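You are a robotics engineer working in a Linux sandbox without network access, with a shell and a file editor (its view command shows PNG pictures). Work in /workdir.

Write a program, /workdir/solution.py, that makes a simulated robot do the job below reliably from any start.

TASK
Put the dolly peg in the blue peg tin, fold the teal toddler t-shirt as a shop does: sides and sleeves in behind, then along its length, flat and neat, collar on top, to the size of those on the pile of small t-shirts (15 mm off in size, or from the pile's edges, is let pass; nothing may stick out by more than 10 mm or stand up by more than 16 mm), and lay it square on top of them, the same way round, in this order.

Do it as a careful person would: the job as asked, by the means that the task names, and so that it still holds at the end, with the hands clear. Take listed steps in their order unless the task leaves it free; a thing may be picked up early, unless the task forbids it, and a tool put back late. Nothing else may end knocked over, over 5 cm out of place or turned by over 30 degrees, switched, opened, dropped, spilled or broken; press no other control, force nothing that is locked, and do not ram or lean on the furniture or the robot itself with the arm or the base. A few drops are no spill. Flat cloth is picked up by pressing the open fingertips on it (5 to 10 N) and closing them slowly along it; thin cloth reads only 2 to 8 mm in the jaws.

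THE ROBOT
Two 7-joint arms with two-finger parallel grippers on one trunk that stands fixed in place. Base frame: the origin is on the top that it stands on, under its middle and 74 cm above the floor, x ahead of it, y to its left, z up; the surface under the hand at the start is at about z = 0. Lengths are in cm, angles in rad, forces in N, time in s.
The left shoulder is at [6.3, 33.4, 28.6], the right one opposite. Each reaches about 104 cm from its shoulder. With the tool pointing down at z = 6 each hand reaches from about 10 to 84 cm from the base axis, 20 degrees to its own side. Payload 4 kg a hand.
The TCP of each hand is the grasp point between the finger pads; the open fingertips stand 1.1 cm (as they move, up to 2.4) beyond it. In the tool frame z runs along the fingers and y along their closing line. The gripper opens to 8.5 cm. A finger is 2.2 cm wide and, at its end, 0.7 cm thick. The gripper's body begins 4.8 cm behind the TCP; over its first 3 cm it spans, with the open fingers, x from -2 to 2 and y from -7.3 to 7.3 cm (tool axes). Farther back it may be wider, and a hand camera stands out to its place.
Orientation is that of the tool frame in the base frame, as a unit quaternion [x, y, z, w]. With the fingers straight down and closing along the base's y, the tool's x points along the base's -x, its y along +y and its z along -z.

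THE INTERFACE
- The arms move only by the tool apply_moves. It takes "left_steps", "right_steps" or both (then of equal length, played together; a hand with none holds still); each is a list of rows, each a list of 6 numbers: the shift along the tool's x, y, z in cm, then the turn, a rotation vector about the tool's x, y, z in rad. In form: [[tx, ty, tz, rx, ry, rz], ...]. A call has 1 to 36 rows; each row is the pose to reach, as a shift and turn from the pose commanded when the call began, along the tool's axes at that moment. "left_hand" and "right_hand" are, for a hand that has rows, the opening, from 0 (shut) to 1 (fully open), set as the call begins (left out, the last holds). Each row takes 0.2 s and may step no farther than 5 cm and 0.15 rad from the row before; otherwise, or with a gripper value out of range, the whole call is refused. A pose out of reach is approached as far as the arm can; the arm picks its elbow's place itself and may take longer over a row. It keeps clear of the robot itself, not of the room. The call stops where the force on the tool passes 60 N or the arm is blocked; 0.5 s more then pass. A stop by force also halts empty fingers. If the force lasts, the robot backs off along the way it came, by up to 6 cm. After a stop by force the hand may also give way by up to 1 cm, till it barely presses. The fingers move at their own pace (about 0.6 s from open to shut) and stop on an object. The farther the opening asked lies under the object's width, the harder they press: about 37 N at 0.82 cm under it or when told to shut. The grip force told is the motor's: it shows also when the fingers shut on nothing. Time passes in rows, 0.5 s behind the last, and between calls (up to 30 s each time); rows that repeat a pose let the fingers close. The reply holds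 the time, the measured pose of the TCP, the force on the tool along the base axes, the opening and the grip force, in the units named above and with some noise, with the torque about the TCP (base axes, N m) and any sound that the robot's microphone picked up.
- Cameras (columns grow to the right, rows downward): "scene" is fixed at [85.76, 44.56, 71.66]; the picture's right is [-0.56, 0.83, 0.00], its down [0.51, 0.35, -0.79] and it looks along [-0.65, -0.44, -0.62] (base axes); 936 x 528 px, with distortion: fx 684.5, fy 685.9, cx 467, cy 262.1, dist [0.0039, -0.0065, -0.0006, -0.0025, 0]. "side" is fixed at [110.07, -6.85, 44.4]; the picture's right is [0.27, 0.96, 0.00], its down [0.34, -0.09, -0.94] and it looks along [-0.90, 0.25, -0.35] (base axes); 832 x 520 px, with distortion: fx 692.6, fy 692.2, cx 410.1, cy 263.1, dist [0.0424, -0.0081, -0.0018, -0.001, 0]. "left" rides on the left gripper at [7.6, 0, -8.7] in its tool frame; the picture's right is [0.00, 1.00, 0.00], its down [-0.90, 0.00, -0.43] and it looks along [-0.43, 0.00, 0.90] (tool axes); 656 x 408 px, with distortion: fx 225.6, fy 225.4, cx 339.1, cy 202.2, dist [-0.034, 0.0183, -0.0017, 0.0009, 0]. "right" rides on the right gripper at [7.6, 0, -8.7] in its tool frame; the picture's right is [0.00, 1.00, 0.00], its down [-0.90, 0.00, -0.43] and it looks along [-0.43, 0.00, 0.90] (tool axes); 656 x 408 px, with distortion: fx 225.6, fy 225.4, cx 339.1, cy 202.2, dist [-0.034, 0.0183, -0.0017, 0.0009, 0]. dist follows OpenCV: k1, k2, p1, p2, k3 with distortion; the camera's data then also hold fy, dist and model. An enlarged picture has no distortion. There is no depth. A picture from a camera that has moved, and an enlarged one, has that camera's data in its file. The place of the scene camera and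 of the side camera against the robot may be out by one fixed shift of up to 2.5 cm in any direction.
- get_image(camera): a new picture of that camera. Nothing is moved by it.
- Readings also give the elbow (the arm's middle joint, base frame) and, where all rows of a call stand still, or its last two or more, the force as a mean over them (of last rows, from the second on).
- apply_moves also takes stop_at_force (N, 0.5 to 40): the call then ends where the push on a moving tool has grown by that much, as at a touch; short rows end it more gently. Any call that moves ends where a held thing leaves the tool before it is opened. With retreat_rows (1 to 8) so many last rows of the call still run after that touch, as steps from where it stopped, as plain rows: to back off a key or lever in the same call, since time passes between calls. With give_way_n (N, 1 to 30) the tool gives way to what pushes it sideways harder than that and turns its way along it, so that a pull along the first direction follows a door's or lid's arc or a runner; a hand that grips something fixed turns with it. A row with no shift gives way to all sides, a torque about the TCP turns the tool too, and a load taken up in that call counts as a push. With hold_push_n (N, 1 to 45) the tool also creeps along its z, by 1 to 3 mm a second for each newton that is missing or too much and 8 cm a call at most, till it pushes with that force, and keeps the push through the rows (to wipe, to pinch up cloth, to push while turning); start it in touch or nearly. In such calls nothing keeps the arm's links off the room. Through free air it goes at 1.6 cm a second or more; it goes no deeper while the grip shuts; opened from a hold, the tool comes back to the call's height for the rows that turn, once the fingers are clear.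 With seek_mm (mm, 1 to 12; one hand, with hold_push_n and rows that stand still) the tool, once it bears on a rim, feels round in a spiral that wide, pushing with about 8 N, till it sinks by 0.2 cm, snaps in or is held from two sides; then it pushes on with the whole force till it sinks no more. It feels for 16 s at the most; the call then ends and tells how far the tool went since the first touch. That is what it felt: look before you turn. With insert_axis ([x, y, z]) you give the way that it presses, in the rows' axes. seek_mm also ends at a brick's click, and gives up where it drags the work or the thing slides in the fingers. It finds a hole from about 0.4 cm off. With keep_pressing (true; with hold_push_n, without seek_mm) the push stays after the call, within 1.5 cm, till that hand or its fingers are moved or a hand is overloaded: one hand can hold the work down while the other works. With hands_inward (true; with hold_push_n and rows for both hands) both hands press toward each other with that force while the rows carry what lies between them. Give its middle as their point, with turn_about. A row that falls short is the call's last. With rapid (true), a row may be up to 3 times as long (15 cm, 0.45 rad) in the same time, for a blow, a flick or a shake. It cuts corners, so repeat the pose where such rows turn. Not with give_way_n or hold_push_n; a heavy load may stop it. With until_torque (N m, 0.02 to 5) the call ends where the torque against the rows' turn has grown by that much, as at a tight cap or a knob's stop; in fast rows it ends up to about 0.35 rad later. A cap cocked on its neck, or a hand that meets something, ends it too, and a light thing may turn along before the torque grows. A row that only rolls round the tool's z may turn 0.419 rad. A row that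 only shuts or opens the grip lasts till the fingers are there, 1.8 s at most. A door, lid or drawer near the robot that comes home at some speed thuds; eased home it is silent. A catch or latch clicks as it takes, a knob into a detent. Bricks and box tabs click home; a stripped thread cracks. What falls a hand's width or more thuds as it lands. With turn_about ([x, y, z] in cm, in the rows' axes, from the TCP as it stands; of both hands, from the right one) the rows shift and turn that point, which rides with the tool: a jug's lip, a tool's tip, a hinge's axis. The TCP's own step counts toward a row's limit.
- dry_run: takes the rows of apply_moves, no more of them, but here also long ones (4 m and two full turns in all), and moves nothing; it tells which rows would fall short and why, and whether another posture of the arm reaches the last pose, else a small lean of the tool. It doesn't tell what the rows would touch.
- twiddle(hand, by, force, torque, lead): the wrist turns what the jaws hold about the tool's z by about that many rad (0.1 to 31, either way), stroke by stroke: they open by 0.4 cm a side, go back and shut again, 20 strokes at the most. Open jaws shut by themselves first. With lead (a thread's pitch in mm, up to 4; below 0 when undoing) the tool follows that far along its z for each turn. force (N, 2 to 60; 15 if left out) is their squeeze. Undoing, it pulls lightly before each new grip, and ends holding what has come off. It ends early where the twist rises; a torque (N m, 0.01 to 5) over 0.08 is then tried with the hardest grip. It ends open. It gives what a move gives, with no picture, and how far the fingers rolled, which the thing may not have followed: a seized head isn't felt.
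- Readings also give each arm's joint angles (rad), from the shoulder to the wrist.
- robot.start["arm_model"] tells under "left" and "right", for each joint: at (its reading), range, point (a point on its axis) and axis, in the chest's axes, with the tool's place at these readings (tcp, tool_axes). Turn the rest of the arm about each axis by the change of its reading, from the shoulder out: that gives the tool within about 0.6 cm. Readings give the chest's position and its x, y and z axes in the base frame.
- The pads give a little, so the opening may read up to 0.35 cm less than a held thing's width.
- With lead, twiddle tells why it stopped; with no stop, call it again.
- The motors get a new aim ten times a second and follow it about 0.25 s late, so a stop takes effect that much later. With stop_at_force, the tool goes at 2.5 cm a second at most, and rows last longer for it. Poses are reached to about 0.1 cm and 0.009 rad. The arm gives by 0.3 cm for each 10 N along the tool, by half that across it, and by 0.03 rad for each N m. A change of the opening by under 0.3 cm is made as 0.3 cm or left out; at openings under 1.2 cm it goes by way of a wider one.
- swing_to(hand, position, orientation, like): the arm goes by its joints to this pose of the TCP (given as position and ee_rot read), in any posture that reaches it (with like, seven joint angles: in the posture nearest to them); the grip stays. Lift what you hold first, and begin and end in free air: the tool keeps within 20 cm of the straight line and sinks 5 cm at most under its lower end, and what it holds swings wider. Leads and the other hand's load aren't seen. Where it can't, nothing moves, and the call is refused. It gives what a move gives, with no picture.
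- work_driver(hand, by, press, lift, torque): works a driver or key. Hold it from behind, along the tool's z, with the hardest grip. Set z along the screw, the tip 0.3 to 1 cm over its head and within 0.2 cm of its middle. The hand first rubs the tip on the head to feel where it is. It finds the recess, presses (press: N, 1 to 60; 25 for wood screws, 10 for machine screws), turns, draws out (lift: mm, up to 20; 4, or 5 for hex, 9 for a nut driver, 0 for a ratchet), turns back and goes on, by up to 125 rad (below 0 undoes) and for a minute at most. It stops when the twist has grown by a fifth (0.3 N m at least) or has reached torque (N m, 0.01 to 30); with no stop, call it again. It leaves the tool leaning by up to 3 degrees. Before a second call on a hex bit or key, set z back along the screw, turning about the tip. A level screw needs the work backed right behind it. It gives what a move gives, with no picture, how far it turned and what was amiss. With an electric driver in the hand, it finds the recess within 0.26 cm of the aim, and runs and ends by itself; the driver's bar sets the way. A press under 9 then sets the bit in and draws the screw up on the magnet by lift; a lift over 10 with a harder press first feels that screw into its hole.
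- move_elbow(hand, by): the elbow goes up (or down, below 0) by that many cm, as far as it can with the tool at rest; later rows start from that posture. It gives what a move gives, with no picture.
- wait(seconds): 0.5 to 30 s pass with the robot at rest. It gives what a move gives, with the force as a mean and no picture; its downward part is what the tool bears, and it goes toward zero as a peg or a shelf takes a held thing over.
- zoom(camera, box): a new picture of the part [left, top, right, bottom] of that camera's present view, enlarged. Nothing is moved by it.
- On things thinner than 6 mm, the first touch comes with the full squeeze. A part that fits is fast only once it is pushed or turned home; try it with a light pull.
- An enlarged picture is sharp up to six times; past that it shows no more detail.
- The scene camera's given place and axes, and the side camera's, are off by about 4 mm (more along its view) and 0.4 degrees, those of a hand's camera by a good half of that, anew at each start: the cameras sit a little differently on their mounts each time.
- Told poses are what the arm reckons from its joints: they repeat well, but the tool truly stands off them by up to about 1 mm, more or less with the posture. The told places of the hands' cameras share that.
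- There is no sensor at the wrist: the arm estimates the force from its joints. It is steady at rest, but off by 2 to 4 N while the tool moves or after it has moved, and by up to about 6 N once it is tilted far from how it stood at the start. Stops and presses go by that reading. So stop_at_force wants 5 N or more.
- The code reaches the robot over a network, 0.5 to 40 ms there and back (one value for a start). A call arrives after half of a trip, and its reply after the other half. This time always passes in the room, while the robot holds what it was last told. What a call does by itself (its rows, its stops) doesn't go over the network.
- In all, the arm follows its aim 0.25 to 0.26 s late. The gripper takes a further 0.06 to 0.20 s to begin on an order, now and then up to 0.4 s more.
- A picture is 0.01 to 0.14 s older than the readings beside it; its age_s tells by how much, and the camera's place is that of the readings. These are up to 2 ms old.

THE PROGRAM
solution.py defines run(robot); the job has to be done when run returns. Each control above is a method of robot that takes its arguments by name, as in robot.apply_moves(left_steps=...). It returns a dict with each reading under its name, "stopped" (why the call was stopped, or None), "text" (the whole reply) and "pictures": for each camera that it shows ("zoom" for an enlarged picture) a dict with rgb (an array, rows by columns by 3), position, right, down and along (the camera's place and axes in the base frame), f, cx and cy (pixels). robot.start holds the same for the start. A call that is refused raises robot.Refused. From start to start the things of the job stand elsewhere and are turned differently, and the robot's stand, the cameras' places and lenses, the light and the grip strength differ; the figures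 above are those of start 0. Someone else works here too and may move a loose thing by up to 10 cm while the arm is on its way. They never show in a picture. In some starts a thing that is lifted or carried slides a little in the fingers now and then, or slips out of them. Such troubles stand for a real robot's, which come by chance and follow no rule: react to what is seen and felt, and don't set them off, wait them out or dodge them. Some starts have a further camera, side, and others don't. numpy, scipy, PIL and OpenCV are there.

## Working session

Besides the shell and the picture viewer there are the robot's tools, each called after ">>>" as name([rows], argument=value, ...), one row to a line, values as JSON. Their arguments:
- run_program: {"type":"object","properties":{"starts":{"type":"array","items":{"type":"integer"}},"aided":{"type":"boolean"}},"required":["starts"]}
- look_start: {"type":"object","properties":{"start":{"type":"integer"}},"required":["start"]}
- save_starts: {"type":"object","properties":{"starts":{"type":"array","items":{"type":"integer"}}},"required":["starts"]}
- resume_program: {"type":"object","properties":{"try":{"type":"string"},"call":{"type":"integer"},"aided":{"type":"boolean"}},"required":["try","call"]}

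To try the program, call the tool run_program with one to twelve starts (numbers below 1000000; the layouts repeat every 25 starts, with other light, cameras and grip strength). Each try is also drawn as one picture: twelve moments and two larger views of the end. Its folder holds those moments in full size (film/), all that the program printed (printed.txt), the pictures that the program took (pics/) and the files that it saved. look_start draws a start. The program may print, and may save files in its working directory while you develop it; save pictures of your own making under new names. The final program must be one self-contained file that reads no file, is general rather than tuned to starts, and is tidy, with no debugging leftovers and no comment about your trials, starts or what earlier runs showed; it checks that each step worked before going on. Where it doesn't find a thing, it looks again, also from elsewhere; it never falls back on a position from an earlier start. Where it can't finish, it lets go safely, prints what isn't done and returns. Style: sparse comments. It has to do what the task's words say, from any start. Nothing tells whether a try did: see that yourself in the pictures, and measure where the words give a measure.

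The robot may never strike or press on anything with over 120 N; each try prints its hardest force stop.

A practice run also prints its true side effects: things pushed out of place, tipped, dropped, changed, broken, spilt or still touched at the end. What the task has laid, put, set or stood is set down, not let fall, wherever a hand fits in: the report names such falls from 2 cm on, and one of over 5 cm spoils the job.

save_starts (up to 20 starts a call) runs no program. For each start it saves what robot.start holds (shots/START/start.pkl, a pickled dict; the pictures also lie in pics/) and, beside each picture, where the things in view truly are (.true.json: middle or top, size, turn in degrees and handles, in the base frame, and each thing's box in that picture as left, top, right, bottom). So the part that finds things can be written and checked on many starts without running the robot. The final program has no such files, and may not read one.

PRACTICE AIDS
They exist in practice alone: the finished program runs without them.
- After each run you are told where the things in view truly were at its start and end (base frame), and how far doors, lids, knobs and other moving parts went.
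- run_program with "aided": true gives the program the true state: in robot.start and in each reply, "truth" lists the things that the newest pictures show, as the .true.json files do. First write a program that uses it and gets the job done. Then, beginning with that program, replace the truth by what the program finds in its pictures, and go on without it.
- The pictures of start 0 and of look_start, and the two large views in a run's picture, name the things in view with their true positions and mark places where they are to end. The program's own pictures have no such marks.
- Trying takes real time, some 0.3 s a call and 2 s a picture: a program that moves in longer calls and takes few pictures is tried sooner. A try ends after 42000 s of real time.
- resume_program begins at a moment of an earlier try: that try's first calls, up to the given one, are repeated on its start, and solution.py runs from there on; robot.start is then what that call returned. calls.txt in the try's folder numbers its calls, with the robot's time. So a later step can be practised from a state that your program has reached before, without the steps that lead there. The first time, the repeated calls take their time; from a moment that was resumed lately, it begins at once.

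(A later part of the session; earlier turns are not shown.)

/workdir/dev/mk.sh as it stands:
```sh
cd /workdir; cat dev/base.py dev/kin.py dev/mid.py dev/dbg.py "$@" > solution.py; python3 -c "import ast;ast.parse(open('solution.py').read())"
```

View /workdir/v/s.jpg

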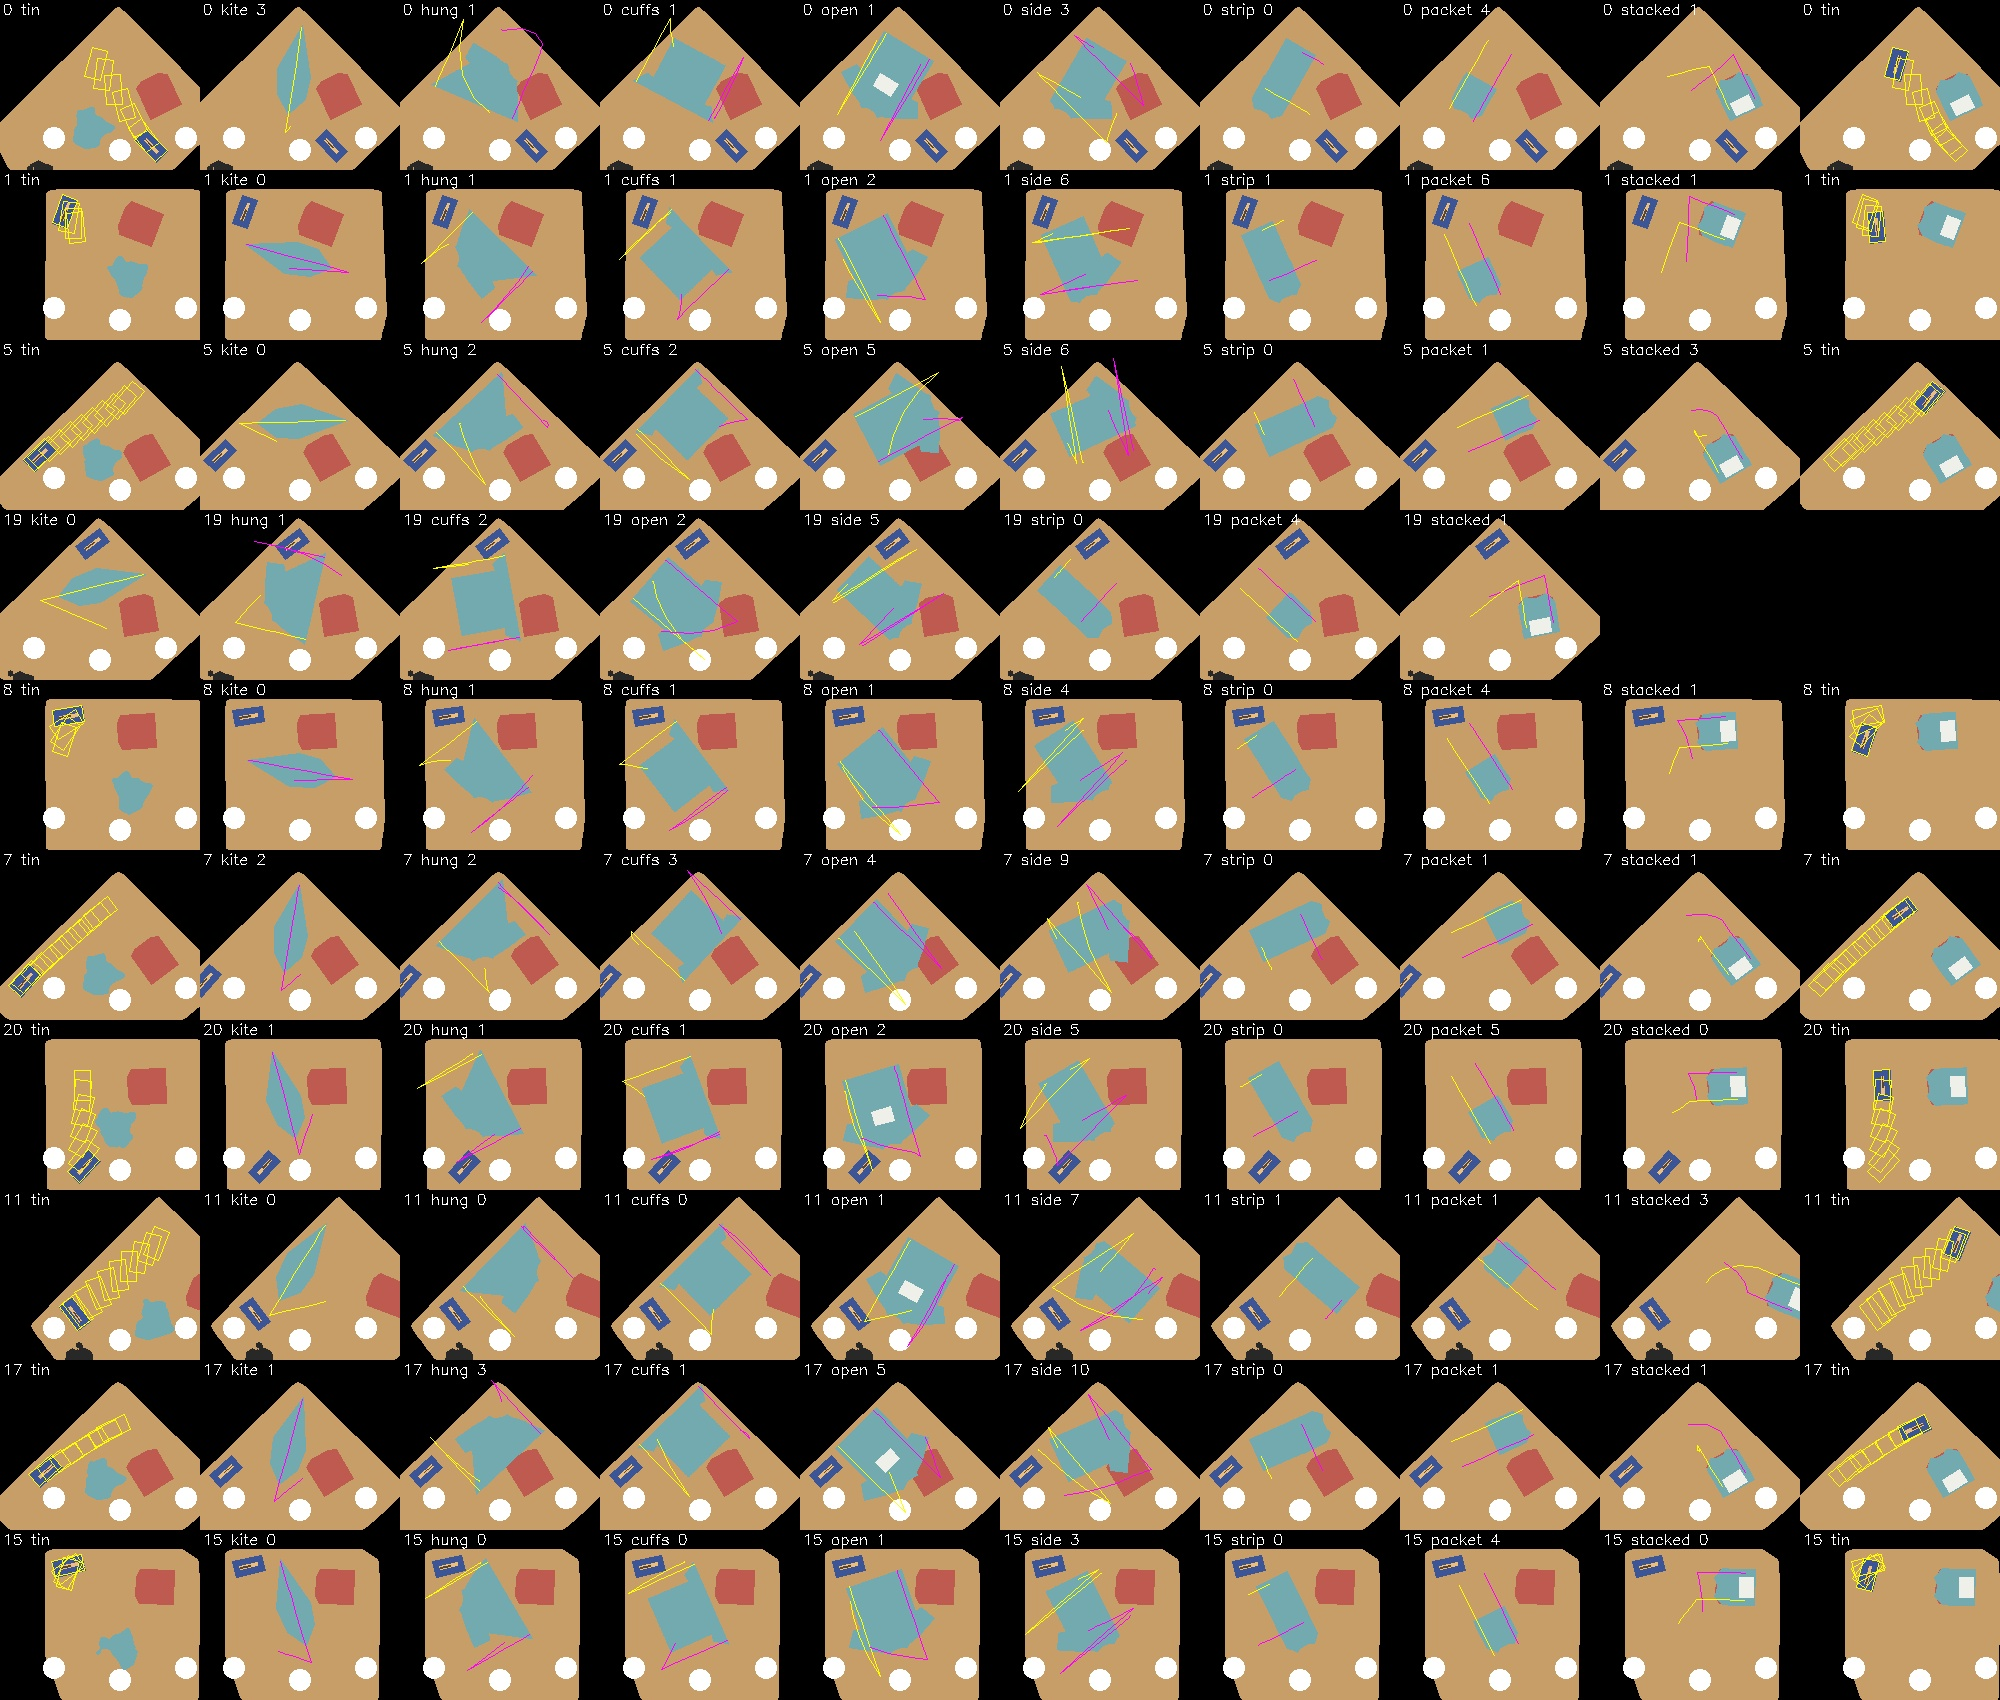

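```bash
cd /workdir; ls; ls src dev; wc -l src/*; cat src/mk.sh; cat src/e9.py; cat src/v1.txt 2>/dev/null
```

```text
cache
dev
old
old1
old2
old3
pics
q.txt
runs
shots
solution.py
src
start0
v
dev:
base.py
cal.py
crop.py
dbg.py
e1.py
e2.py
e3.py
e4.py
e5.py
geo.py
kin.py
ks.py
lay.py
ld.py
m2.py
mid.py
mk.sh
mock.py
mockall.sh
mont.py
pick.py
rel.py
rooms.pkl
rooms.py
seq.sh
sheet.py
sp.py
stat.py
stereo.py
sv.py
t1.py
t2.py
tops.py

src:
a_core.py
b_see.py
c_shirt.py
d_plan.py
e10.py
e8.py
e9.py
e_work.py
f_peg.py
g_fold.py
h_run.py
mk.sh
v1.txt
x1.txt
x2.txt
x3.txt
x4.txt
z_dbg.py
   260 src/a_core.py
   263 src/b_see.py
   153 src/c_shirt.py
   229 src/d_plan.py
    50 src/e10.py
    27 src/e8.py
    86 src/e9.py
   173 src/e_work.py
   189 src/f_peg.py
   306 src/g_fold.py
    20 src/h_run.py
     1 src/mk.sh
    30 src/v1.txt
    56 src/x1.txt
    28 src/x2.txt
    18 src/x3.txt
    34 src/x4.txt
    28 src/z_dbg.py
  1951 total
cd /workdir/src; cat [a-y]_*.py z_dbg.py "$@" > ../solution.py; python3 -c "import ast;ast.parse(open('../solution.py').read())"
VARIANTS={}
LIMIT=(11,5400)
def fm(a,n=1): return np.round(np.asarray(a,float),n).tolist()
def instrument():
    G=globals(); G.update(VARIANTS.get(startno(),{})); log('variant',VARIANTS.get(startno()))
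    S={'top':0,'ops':0}
    go,swing,can=Bot.go,Bot.swing,Bot.can
    def go2(self,paths,*a,**k):
        ok=go(self,paths,*a,**k)
        if not ok: show(self,'   GO CUT')
        return ok
    def swing2(self,s,q):
        ok=swing(self,s,q)
        if not ok or self.last['time']>25: log('   swing',s,fm(q),ok)
        return ok
    def can2(self,paths):
        ok=can(self,paths)
        if not ok: log('   CANNOT',self.verdict[:400].replace('\n',' / '),{s:fm(p[-1]) for s,p in paths.items()})
        return ok
    Bot.go,Bot.swing,Bot.can=go2,swing2,can2
    pinch,carry,let_go,handle=Worker.pinch,Worker.carry,Worker.let_go,Worker.handle
    def pinch2(self,poses,opening):
        ok=pinch(self,poses,opening); show(self.bot,f' pinch {ok} '+str({s:fm(q,2) for s,q in poses.items()}))
        log('        joints',[self.bot.last[s+'_joint angles'] for s in SIDES]); return ok
    def carry2(self,paths):
        ok=carry(self,paths); show(self.bot,f' carry {ok} '+str({s:fm(p[-1],2) for s,p in paths.items()})); return ok
    Worker.pinch,Worker.carry=pinch2,carry2
    pat=Worker.pat
    def pat2(self,places,way,floor):
        ok=pat(self,places,way,floor); t=tee(self.bot); log(f'   pat {ok} {len(places)}',t and t['top_z']); return ok
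    Worker.pat=pat2
    see,make,moves,lie=ShirtWork.see,ShirtWork.make,ShirtWork.moves,Cloth.lie
    def lie2(self,c):
        if not hasattr(self,'_lie'): self._lie=lie(self,c)
        return self._lie
    Cloth.lie=lie2
    def see2(self):
        c=see(self); S['top']+=1; b=c.block(self.angle); g=c.grid; im=np.clip(c.view.rgb,0,255).astype(np.uint8)[...,::-1].copy()
        show(self.worker.bot,f'SEE {S["top"]} {self.stage}')
        msg=f'        area {c.area:.0f} print {c.print_area:.0f} block {fm(b.frame.centre)} {math.degrees(b.frame.angle):.1f} size {fm(b.size)} ragged {b.ragged:.1f}'
        t=tee(self.worker.bot)
        px=lambda p:np.round(g.cells(p)[...,::-1]).astype(np.int32)
        raw=im.copy()
        if self.stage not in('packet','stacked','pressed'):
            l=c.lie(self.catalogue); msg+=f'\n        lie {fm(l.frame.centre)} {math.degrees(l.frame.angle):.0f} crease {math.degrees(wrap(l.crease.angle)):.1f} {l.crease.offset:.1f} misfit {l.misfit:.2f}'
            if l.misfit<1.5:
                for p in px(l.place(dense(PATTERN,1.0))): cv2.circle(im,tuple(map(int,p)),1,(0,0,255),-1)
        if self.stage in ON_PILE:
            msg+=f'\n        corners vs pile {fm(self.pile.frame.local(b.frame.place(rectangle(b.size)))-rectangle(self.size))}'
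            cv2.polylines(im,[px(self.pile.frame.place(rectangle(self.size)))],True,(0,255,255),1)
        log(msg)
        cv2.imwrite(f'top{S["top"]}_{self.stage}.jpg',im,[1,92])
        keep(f'view{S["top"]}',dict(rgb=raw,corner=g.corner,scale=g.scale,mask=np.packbits(c.mask),shape=g.shape,truth=self.worker.bot.last.get('truth'),colours=self.worker.colours,colour=c.view.table_is,stage=self.stage,angle=self.angle))
        return c
    KINDS=[f'arm{i}' for i in range(5,18)]+[f'body{i}' for i in range(7,18)]+[f'own{i}' for i in range(10,18)]+[f'room{i}' for i in range(10,18)]+['near','far','wrist','out','twist','lean']
    def moves2(self,stage,keys,frames,middle,costs=0.0):
        if S['ops']>=LIMIT[0] or time.time()-T0>LIMIT[1]: raise Trouble('dev limit')
        self.planner.tried.clear(); r=moves(self,stage,keys,frames,middle,costs)
        if not r:
            f,p=min(self.planner.tried,key=lambda t:t[0].max()); i,j=np.unravel_index(f.argmax(),f.shape)
            log(f'   NO ROUTE {stage}',fm(f.max()),'cross' if j==0 else 'LR'[(j-1)//46]+':'+KINDS[(j-1)%46],'key',i,'of',len(p),fm(p[i]))
        else: log(f'   plan {stage} {len(r)} routes cost {r[0].cost:.1f}','' if np.ndim(costs)==0 else f'best: total {self.parts[1][0]:.0f} own {self.parts[2][0]:.0f} later {self.parts[3][0]:.0f}',f'cpu {time.process_time():.0f}')
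        return r
    def make2(self,ms,*a):
        if not ms: return False
        t=time.time(); log(f'MOVE {ms[0].stage}'); ok=make(self,ms,*a); S['ops']+=ok
        if not ok: log('   NO ROUTE (refused)')
        else: log(f'   -> {self.stage} angle {math.degrees(self.angle):.0f} place {fm(self.place)} took {time.time()-t:.0f}r', {k.split()[1]:(v['centre'][:2],v['yaw']) for k,v in tru(self.worker.bot).items() if k in('blue peg tin','folded red t-shirt')})
        return ok
    ShirtWork.see,ShirtWork.make,ShirtWork.moves=see2,make2,moves2
    pmove,pin,loc=PegWork.move,PegWork.in_tin,Worker.locate
    def pmove2(self,peg):
        log('peg seen',fm(peg.centre),round(math.degrees(peg.angle)),'true',tru(self.bot).get('dolly peg')); ok=pmove(self,peg); show(self.bot,f'peg move {ok}'); return ok
    def pin2(self):
        ok=pin(self); log('in tin',ok); return ok
    def loc2(self,name,finder):
        r=loc(self,name,finder); t=tru(self.bot).get({'tin':'blue peg tin','pile':'folded red t-shirt'}[name]) or {}
        log(f'{name} {fm(r[0].frame.centre,2)} {math.degrees(r[0].frame.angle):.1f} {fm(r[0].size)} true {t.get("centre")} {t.get("yaw")} {t.get("size")}'); return r
    PegWork.move,PegWork.in_tin,Worker.locate=pmove2,pin2,loc2
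run0=run
def run(robot):
    instrument()
    try: run0(robot)
    except Exception:
        import traceback; log(traceback.format_exc()); print('CRASH')
    log('end',round(time.time()-T0))
SLACK=3.0; LIMIT=(11,4200)
def is_half_folded(self,cloth,lie): return lie.misfit<0.7 and cloth.print_area<8 and abs(math.sin(lie.crease.angle))<0.15 and abs(lie.crease.offset-self.width/2)<2.4
ShirtWork.is_half_folded=is_half_folded
_pf=ShirtWork.press_flat
ShirtWork.press_flat=lambda self:_pf(self) or True
def lean_test(S):
    W=S.worker; b=W.bot; rng=np.random.default_rng(3)
    L=[(a,c,k) for k in (0.55,0.1) for a,c in ((.3,0),(.55,0),(0,.25),(0,-.25),(0,.45),(0,-.45),(.35,.25),(-.35,-.25))]
    spots=[((x,-18.5),(0,1)) for x in (-11,-4,4,11)]+[((k*14.4,y),(-k,0)) for k in (1,-1) for y in (-12,-4)]
    for rep in range(3):
      for half in range(2):
        c=S.see(); lie=c.lie(S.catalogue); sp=[spots[i] for i in rng.permutation(8)]
        for (a,cc,k),(p,i) in zip(L[half*8:half*8+8],sp):
            if time.time()-T0>3600: return
            inward=lie.frame.way(i); h=hold_rim(c.rim(lie.frame.place(p),inward)[None],inward); lean=a*left_of(inward)+cc*inward
            for sg in (1,-1):
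                lean=sg*a*left_of(inward)+cc*inward
                r=W.planner.routes([pose(h.points,z,h.yaws,lean) for z in (6,PRESS_Z)])
                if r and r[0].cost<1: break
            r=W.approach(r,3.0)
            if not r: log('LT no route'); continue
            (s,P),=by_side(r.poses,r.hands).items(); q=P[1]
            b.go({s:[raised(q,2)]}); b.go({s:[raised(q,k*norm(q[4:]))]},step=.8); f0=b.last[s+'_ft_force'][2]; b.grip({s:0}); w,f=b.width(s),b.last[s+'_ft_force'][2]
            b.go({s:[raised(q,4),raised(q,1)]},step=2); log('LT',a,cc,k,'actual',fm([dot(q[4:],left_of(inward)),dot(q[4:],inward)],2),'w',w,b.width(s),'F',f0,f)
            W.let_go([s])
_ff=ShirtWork.first_fold
def first_fold(self,hold,lead):
    if startno()==452 and self.stage=='open': lean_test(self); raise Trouble('tested')
    return [] if startno()==452 else _ff(self,hold,lead)
ShirtWork.first_fold=first_fold
```

```bash
cd /workdir; cat src/a_core.py
```

```text
"""Puts the peg in its tin, spreads and folds the t-shirt, and lays it on the pile. Lengths are in cm."""
import contextlib
import copy
import itertools
import math
from collections import namedtuple

import cv2
import numpy as np
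from scipy import ndimage, optimize
from scipy.spatial.transform import Rotation as Rot

SIDES = ("left", "right")
OTHER = {"left": "right", "right": "left"}
SIGN = {"left": 1, "right": -1}
UP = np.array([0.0, 0.0, 1.0])
OPEN = 8.5
TIP = 2.4
CAMERA_AT = np.array([7.6, 0.0, -8.7 - TIP])
UPPER, FORE, HAND, SHOULDER_Z = 42.1, 31.4, 31.0 + TIP, 28.6


class Trouble(Exception):
    """The job can't go on."""


def xy(p):
    return np.array(p[:2], float)


def at(p, z):
    return np.array([p[0], p[1], z], float)


def norm(v):
    return np.linalg.norm(v, axis=-1)


def unit(v):
    return np.asarray(v, float) / (norm(v)[..., None] + 1e-12)


def dot(a, b):
    return (np.asarray(a) * b).sum(-1)


def wrap(a):
    return (a + math.pi) % (2 * math.pi) - math.pi


def heading(v):
    return np.arctan2(v[..., 1], v[..., 0])


def along(a):
    return np.stack([np.cos(a), np.sin(a)], -1)


def left_of(v):
    return np.stack([-v[..., 1], v[..., 0]], -1)


class Frame(namedtuple("Frame", "centre angle")):
    """A frame on the table. Its points are (across, along): to the right of its heading, and with it."""

    def way(self, v):
        v, ahead = np.asarray(v, float), along(self.angle)
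        return v[..., 1:] * ahead - v[..., :1] * left_of(ahead)

    def place(self, p):
        return self.centre + self.way(p)

    def local(self, p):
        d, ahead = np.asarray(p) - self.centre, along(self.angle)
        return np.stack([-dot(d, left_of(ahead)), dot(d, ahead)], -1)


def pose(p, z, yaw, lean=(0.0, 0.0)):
    """A hand's pose: its fingertips' place, the way its camera faces (not wrapped), and the fingers' lean from straight down."""
    p, lean = np.asarray(p, float), np.asarray(lean, float)
    return np.stack(np.broadcast_arrays(p[..., 0], p[..., 1], z, yaw, lean[..., 0], lean[..., 1]), -1)


def rotation(q):
    return Rot.from_rotvec([q[5], -q[4], 0]) * Rot.from_euler("z", q[3]) * Rot.from_quat([0, 1, 0, 0])


def pointing(q):
    tilt = norm(q[..., 4:])[..., None]
    return np.concatenate([q[..., 4:] * np.sinc(tilt / math.pi), -np.cos(tilt)], -1)


def tcp(q):
    return q[:3] - TIP * pointing(q)


def raised(q, by):
    return q + [0, 0, by, 0, 0, 0]


class Arm:
    """A rough model of an arm with its elbow up, good for ranking plans."""

    RADII = np.array([5.0] * 3 + [5.2] * 4 + [4.8] * 3 + [4.6] * 4 + [3.0, 3.0, 1.8, 2.8], np.float32)
    HAND_BALLS = slice(10, None)

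    def __init__(self, base):
        self.base, self.shoulder = base, at(base, SHOULDER_Z)

    def inward(self, p):
        """The yaw that has the wrist in the middle of its range."""
        return heading(p[..., :2] - self.base) + math.pi

    def joints(self, q):
        """Elbow and wrist, and how far the arm is from each end of its reach."""
        way = pointing(q)
        wrist = q[..., :3] - HAND * way
        span = norm(wrist - self.shoulder)
        ahead = unit(wrist - self.shoulder)
        cos = np.clip((UPPER ** 2 + span ** 2 - FORE ** 2) / (2 * UPPER * span), -1, 1)[..., None]
        elbow = self.shoulder + UPPER * (cos * ahead + np.sqrt(1 - cos ** 2) * unit(UP - ahead * ahead[..., 2:]))
        bend = np.arccos(np.clip(dot(unit(wrist - elbow), way), -1, 1))
        out = norm(wrist[..., :2] - self.base)
        return elbow, wrist, np.stack([span - 25.5, 70.5 - span, (1.92 - bend) * 30, out - 14], -1)

    def twist(self, q):
        return self.inward(self.joints(q)[1]) - q[..., 3]

    def balls(self, q):
        elbow, wrist, _ = self.joints(q)
        way, tip = pointing(q), q[..., :3]
        side = np.concatenate([-along(q[..., 3]), 0 * tip[..., :1]], -1)
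        side = unit(side - way * dot(side, way)[..., None])
        jaw = np.cross(way, side)
        points = [0 * tip + at(self.base, z) for z in (8, 18, SHOULDER_Z)]
        points += [self.shoulder + (elbow - self.shoulder) * t for t in (0.25, 0.5, 0.75, 1)]
        points += [elbow + (wrist - elbow) * t for t in (0.33, 0.67, 1)]
        points += [tip - way * d for d in (28, 23, 18, 13)]
        points += [tip - way * 8 + jaw * 2.8, tip - way * 8 - jaw * 2.8, tip - way * 2, tip - way * 12 + side * 7.6]
        return np.stack(points, -2)

    def eye_pose(self, over, distance=58):
        """The pose that has the camera look at a place from as nearly above as it can, past the fingers."""
        out, tries = unit(over - self.base), []
        for tilt in sorted(np.arange(-10, 17) * 0.05, key=abs):
            q = pose(over - out * distance * math.sin(tilt), distance * math.cos(tilt), self.inward(over), out * (tilt + 0.17))
            q[:3] -= rotation(q).apply(CAMERA_AT)
            tries.append(q)
        return max(tries, key=lambda q: min(*self.joints(q)[2], 1.5))


class Bot:
    """The robot, moved by poses of its fingertips."""

    def __init__(self, robot):
        self.robot, self.last = robot, robot.start
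        start = robot.start if "arm_model" in robot.start else dev_model()  # DEV
        self.arm = {s: Arm(xy(start["arm_model"][s]["point"][0]) + xy(start["chest position"])) for s in SIDES}
        self.cmd = {s: self.measured(s) for s in SIDES}

    def measured(self, s):
        turn = Rot.from_quat(self.last[s + "_ee_rot"])
        way = turn.apply(UP)
        tip = self.last[s + "_position"] + TIP * way
        lean = unit(way[:2]) * math.acos(np.clip(-way[2], -1, 1))
        yaw = heading((Rot.from_rotvec([-lean[1], lean[0], 0]) * turn).apply([-1, 0, 0]))
        joints = self.last[s + "_joint angles"]
        near = self.arm[s].inward(tip - HAND * way) - SIGN[s] * (joints[6] + joints[4] * math.cos(joints[5]))
        return pose(tip, tip[2], near + wrap(yaw - near), lean)

    def resync(self):
        """In free air: takes up where the hands are, if that isn't where they were sent."""
        for s in SIDES:
            miss = self.measured(s) - self.cmd[s]
            if norm(miss[:3]) > 0.6 or norm(miss[3:]) > 0.035:
                self.cmd[s] = self.measured(s)

    def contorted(self, s):
        return abs(self.last[s + "_joint angles"][2]) > 1.2

    def width(self, s):
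        return self.last[s + "_width"]

    def rows(self, paths):
        args = {}
        for s, path in paths.items():
            back, turns = rotation(self.cmd[s]).inv(), [np.zeros(3)]
            for q in path:
                turn = (back * rotation(q)).as_rotvec()
                turns.append(min((turn, turn - 2 * math.pi * unit(turn)), key=lambda t: norm(t - turns[-1])))
            shifts = back.apply([tcp(q) - tcp(self.cmd[s]) for q in path])
            args[s + "_steps"] = np.c_[shifts, turns[1:]].round(4).tolist()
        return args

    def steps(self, paths, step, turn):
        """The paths from where the hands are now, cut into rows no longer than step and turn."""
        paths = {s: np.vstack([self.cmd[s], path]) for s, path in paths.items()}
        gaps = np.array([np.diff(path, axis=0) for path in paths.values()])
        need = np.maximum(norm(gaps[..., :3]) / step, (np.abs(gaps[..., 3]) + norm(gaps[..., 4:])) / turn).max(0)
        counts = np.maximum(1, np.ceil(need)).astype(int)
        return {s: np.vstack([np.linspace(a, b, n + 1)[1:] for a, b, n in zip(path, path[1:], counts)])
                for s, path in paths.items()}

    def go(self, paths, step=4.6, grip=None, **options):
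        """Moves the hands in step through their poses; True if they got to the end."""
        paths = self.steps(paths, step, 0.145)
        hands = {s + "_hand": min(1.0, width / OPEN) for s, width in (grip or {}).items()}
        turns = max(np.ptp(np.r_[self.cmd[s][3], path[:, 3]]) for s, path in paths.items())
        count = 36 if turns < 2.7 else 18
        for i in range(0, len(next(iter(paths.values()))), count):
            part = {s: path[i:i + count] for s, path in paths.items()}
            self.last = self.robot.apply_moves(**self.rows(part), **hands, **options)
            cut = bool(self.last["stopped"]) or "out of reach" in self.last["text"]
            for s, path in part.items():
                self.cmd[s] = self.measured(s) if cut else path[-1]
            if cut:
                return False
        return True

    def can(self, paths):
        rows = self.rows(self.steps(paths, 25, 1.5))
        self.verdict = self.robot.dry_run(**{name: steps[:36] for name, steps in rows.items()})["text"]  # DEV
        return "fall short" not in self.verdict

    def grip(self, widths):
        return self.go({s: [self.cmd[s]] for s in widths}, grip=widths)

    def swing(self, s, q):
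        arm = self.arm[s]
        like = [-SIGN[s] * float(heading(xy(q) - arm.base)), 0.3, 0.0, 1.3, 0.0, 1.4, SIGN[s] * float(arm.twist(q))]
        try:
            self.last = self.robot.swing_to(hand=s, position=tcp(q).tolist(), orientation=rotation(q).as_quat().tolist(), like=like)
        except self.robot.Refused:
            return False
        self.cmd[s] = self.measured(s)
        return not self.last["stopped"]

    def picture(self, camera):
        return self.robot.get_image(camera=camera)["pictures"][camera]

    def zoom(self, camera, picture, centre, radius):
        ring = centre + radius * along(np.arange(12) * math.pi / 6)
        uv = np.nan_to_num(project(picture, np.c_[ring, np.zeros(12)]))
        size = np.array(picture["rgb"].shape[1::-1])
        low = np.clip(uv.min(0), 0, size - 40)
        box = np.r_[low, np.clip(uv.max(0), low + 40, size)]
        return self.robot.zoom(camera=camera, box=box.astype(int).tolist())["pictures"]["zoom"]


def project(picture, points):
    d = np.asarray(points, float) - picture["position"]
    z = d @ picture["along"]
    z = np.where(z < 1, np.nan, z)
    x, y = d @ picture["right"] / z, d @ picture["down"] / z
    k = picture.get("dist")
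    if k is not None:
        r2 = x * x + y * y
        g = np.where(r2 < 4, 1 + k[0] * r2 + k[1] * r2 ** 2 + k[4] * r2 ** 3, np.nan)
        x, y = x * g + 2 * k[2] * x * y + k[3] * (r2 + 2 * x * x), y * g + k[2] * (r2 + 2 * y * y) + 2 * k[3] * x * y
    return np.stack([picture["cx"] + picture["f"] * x, picture["cy"] + picture.get("fy", picture["f"]) * y], -1)
```

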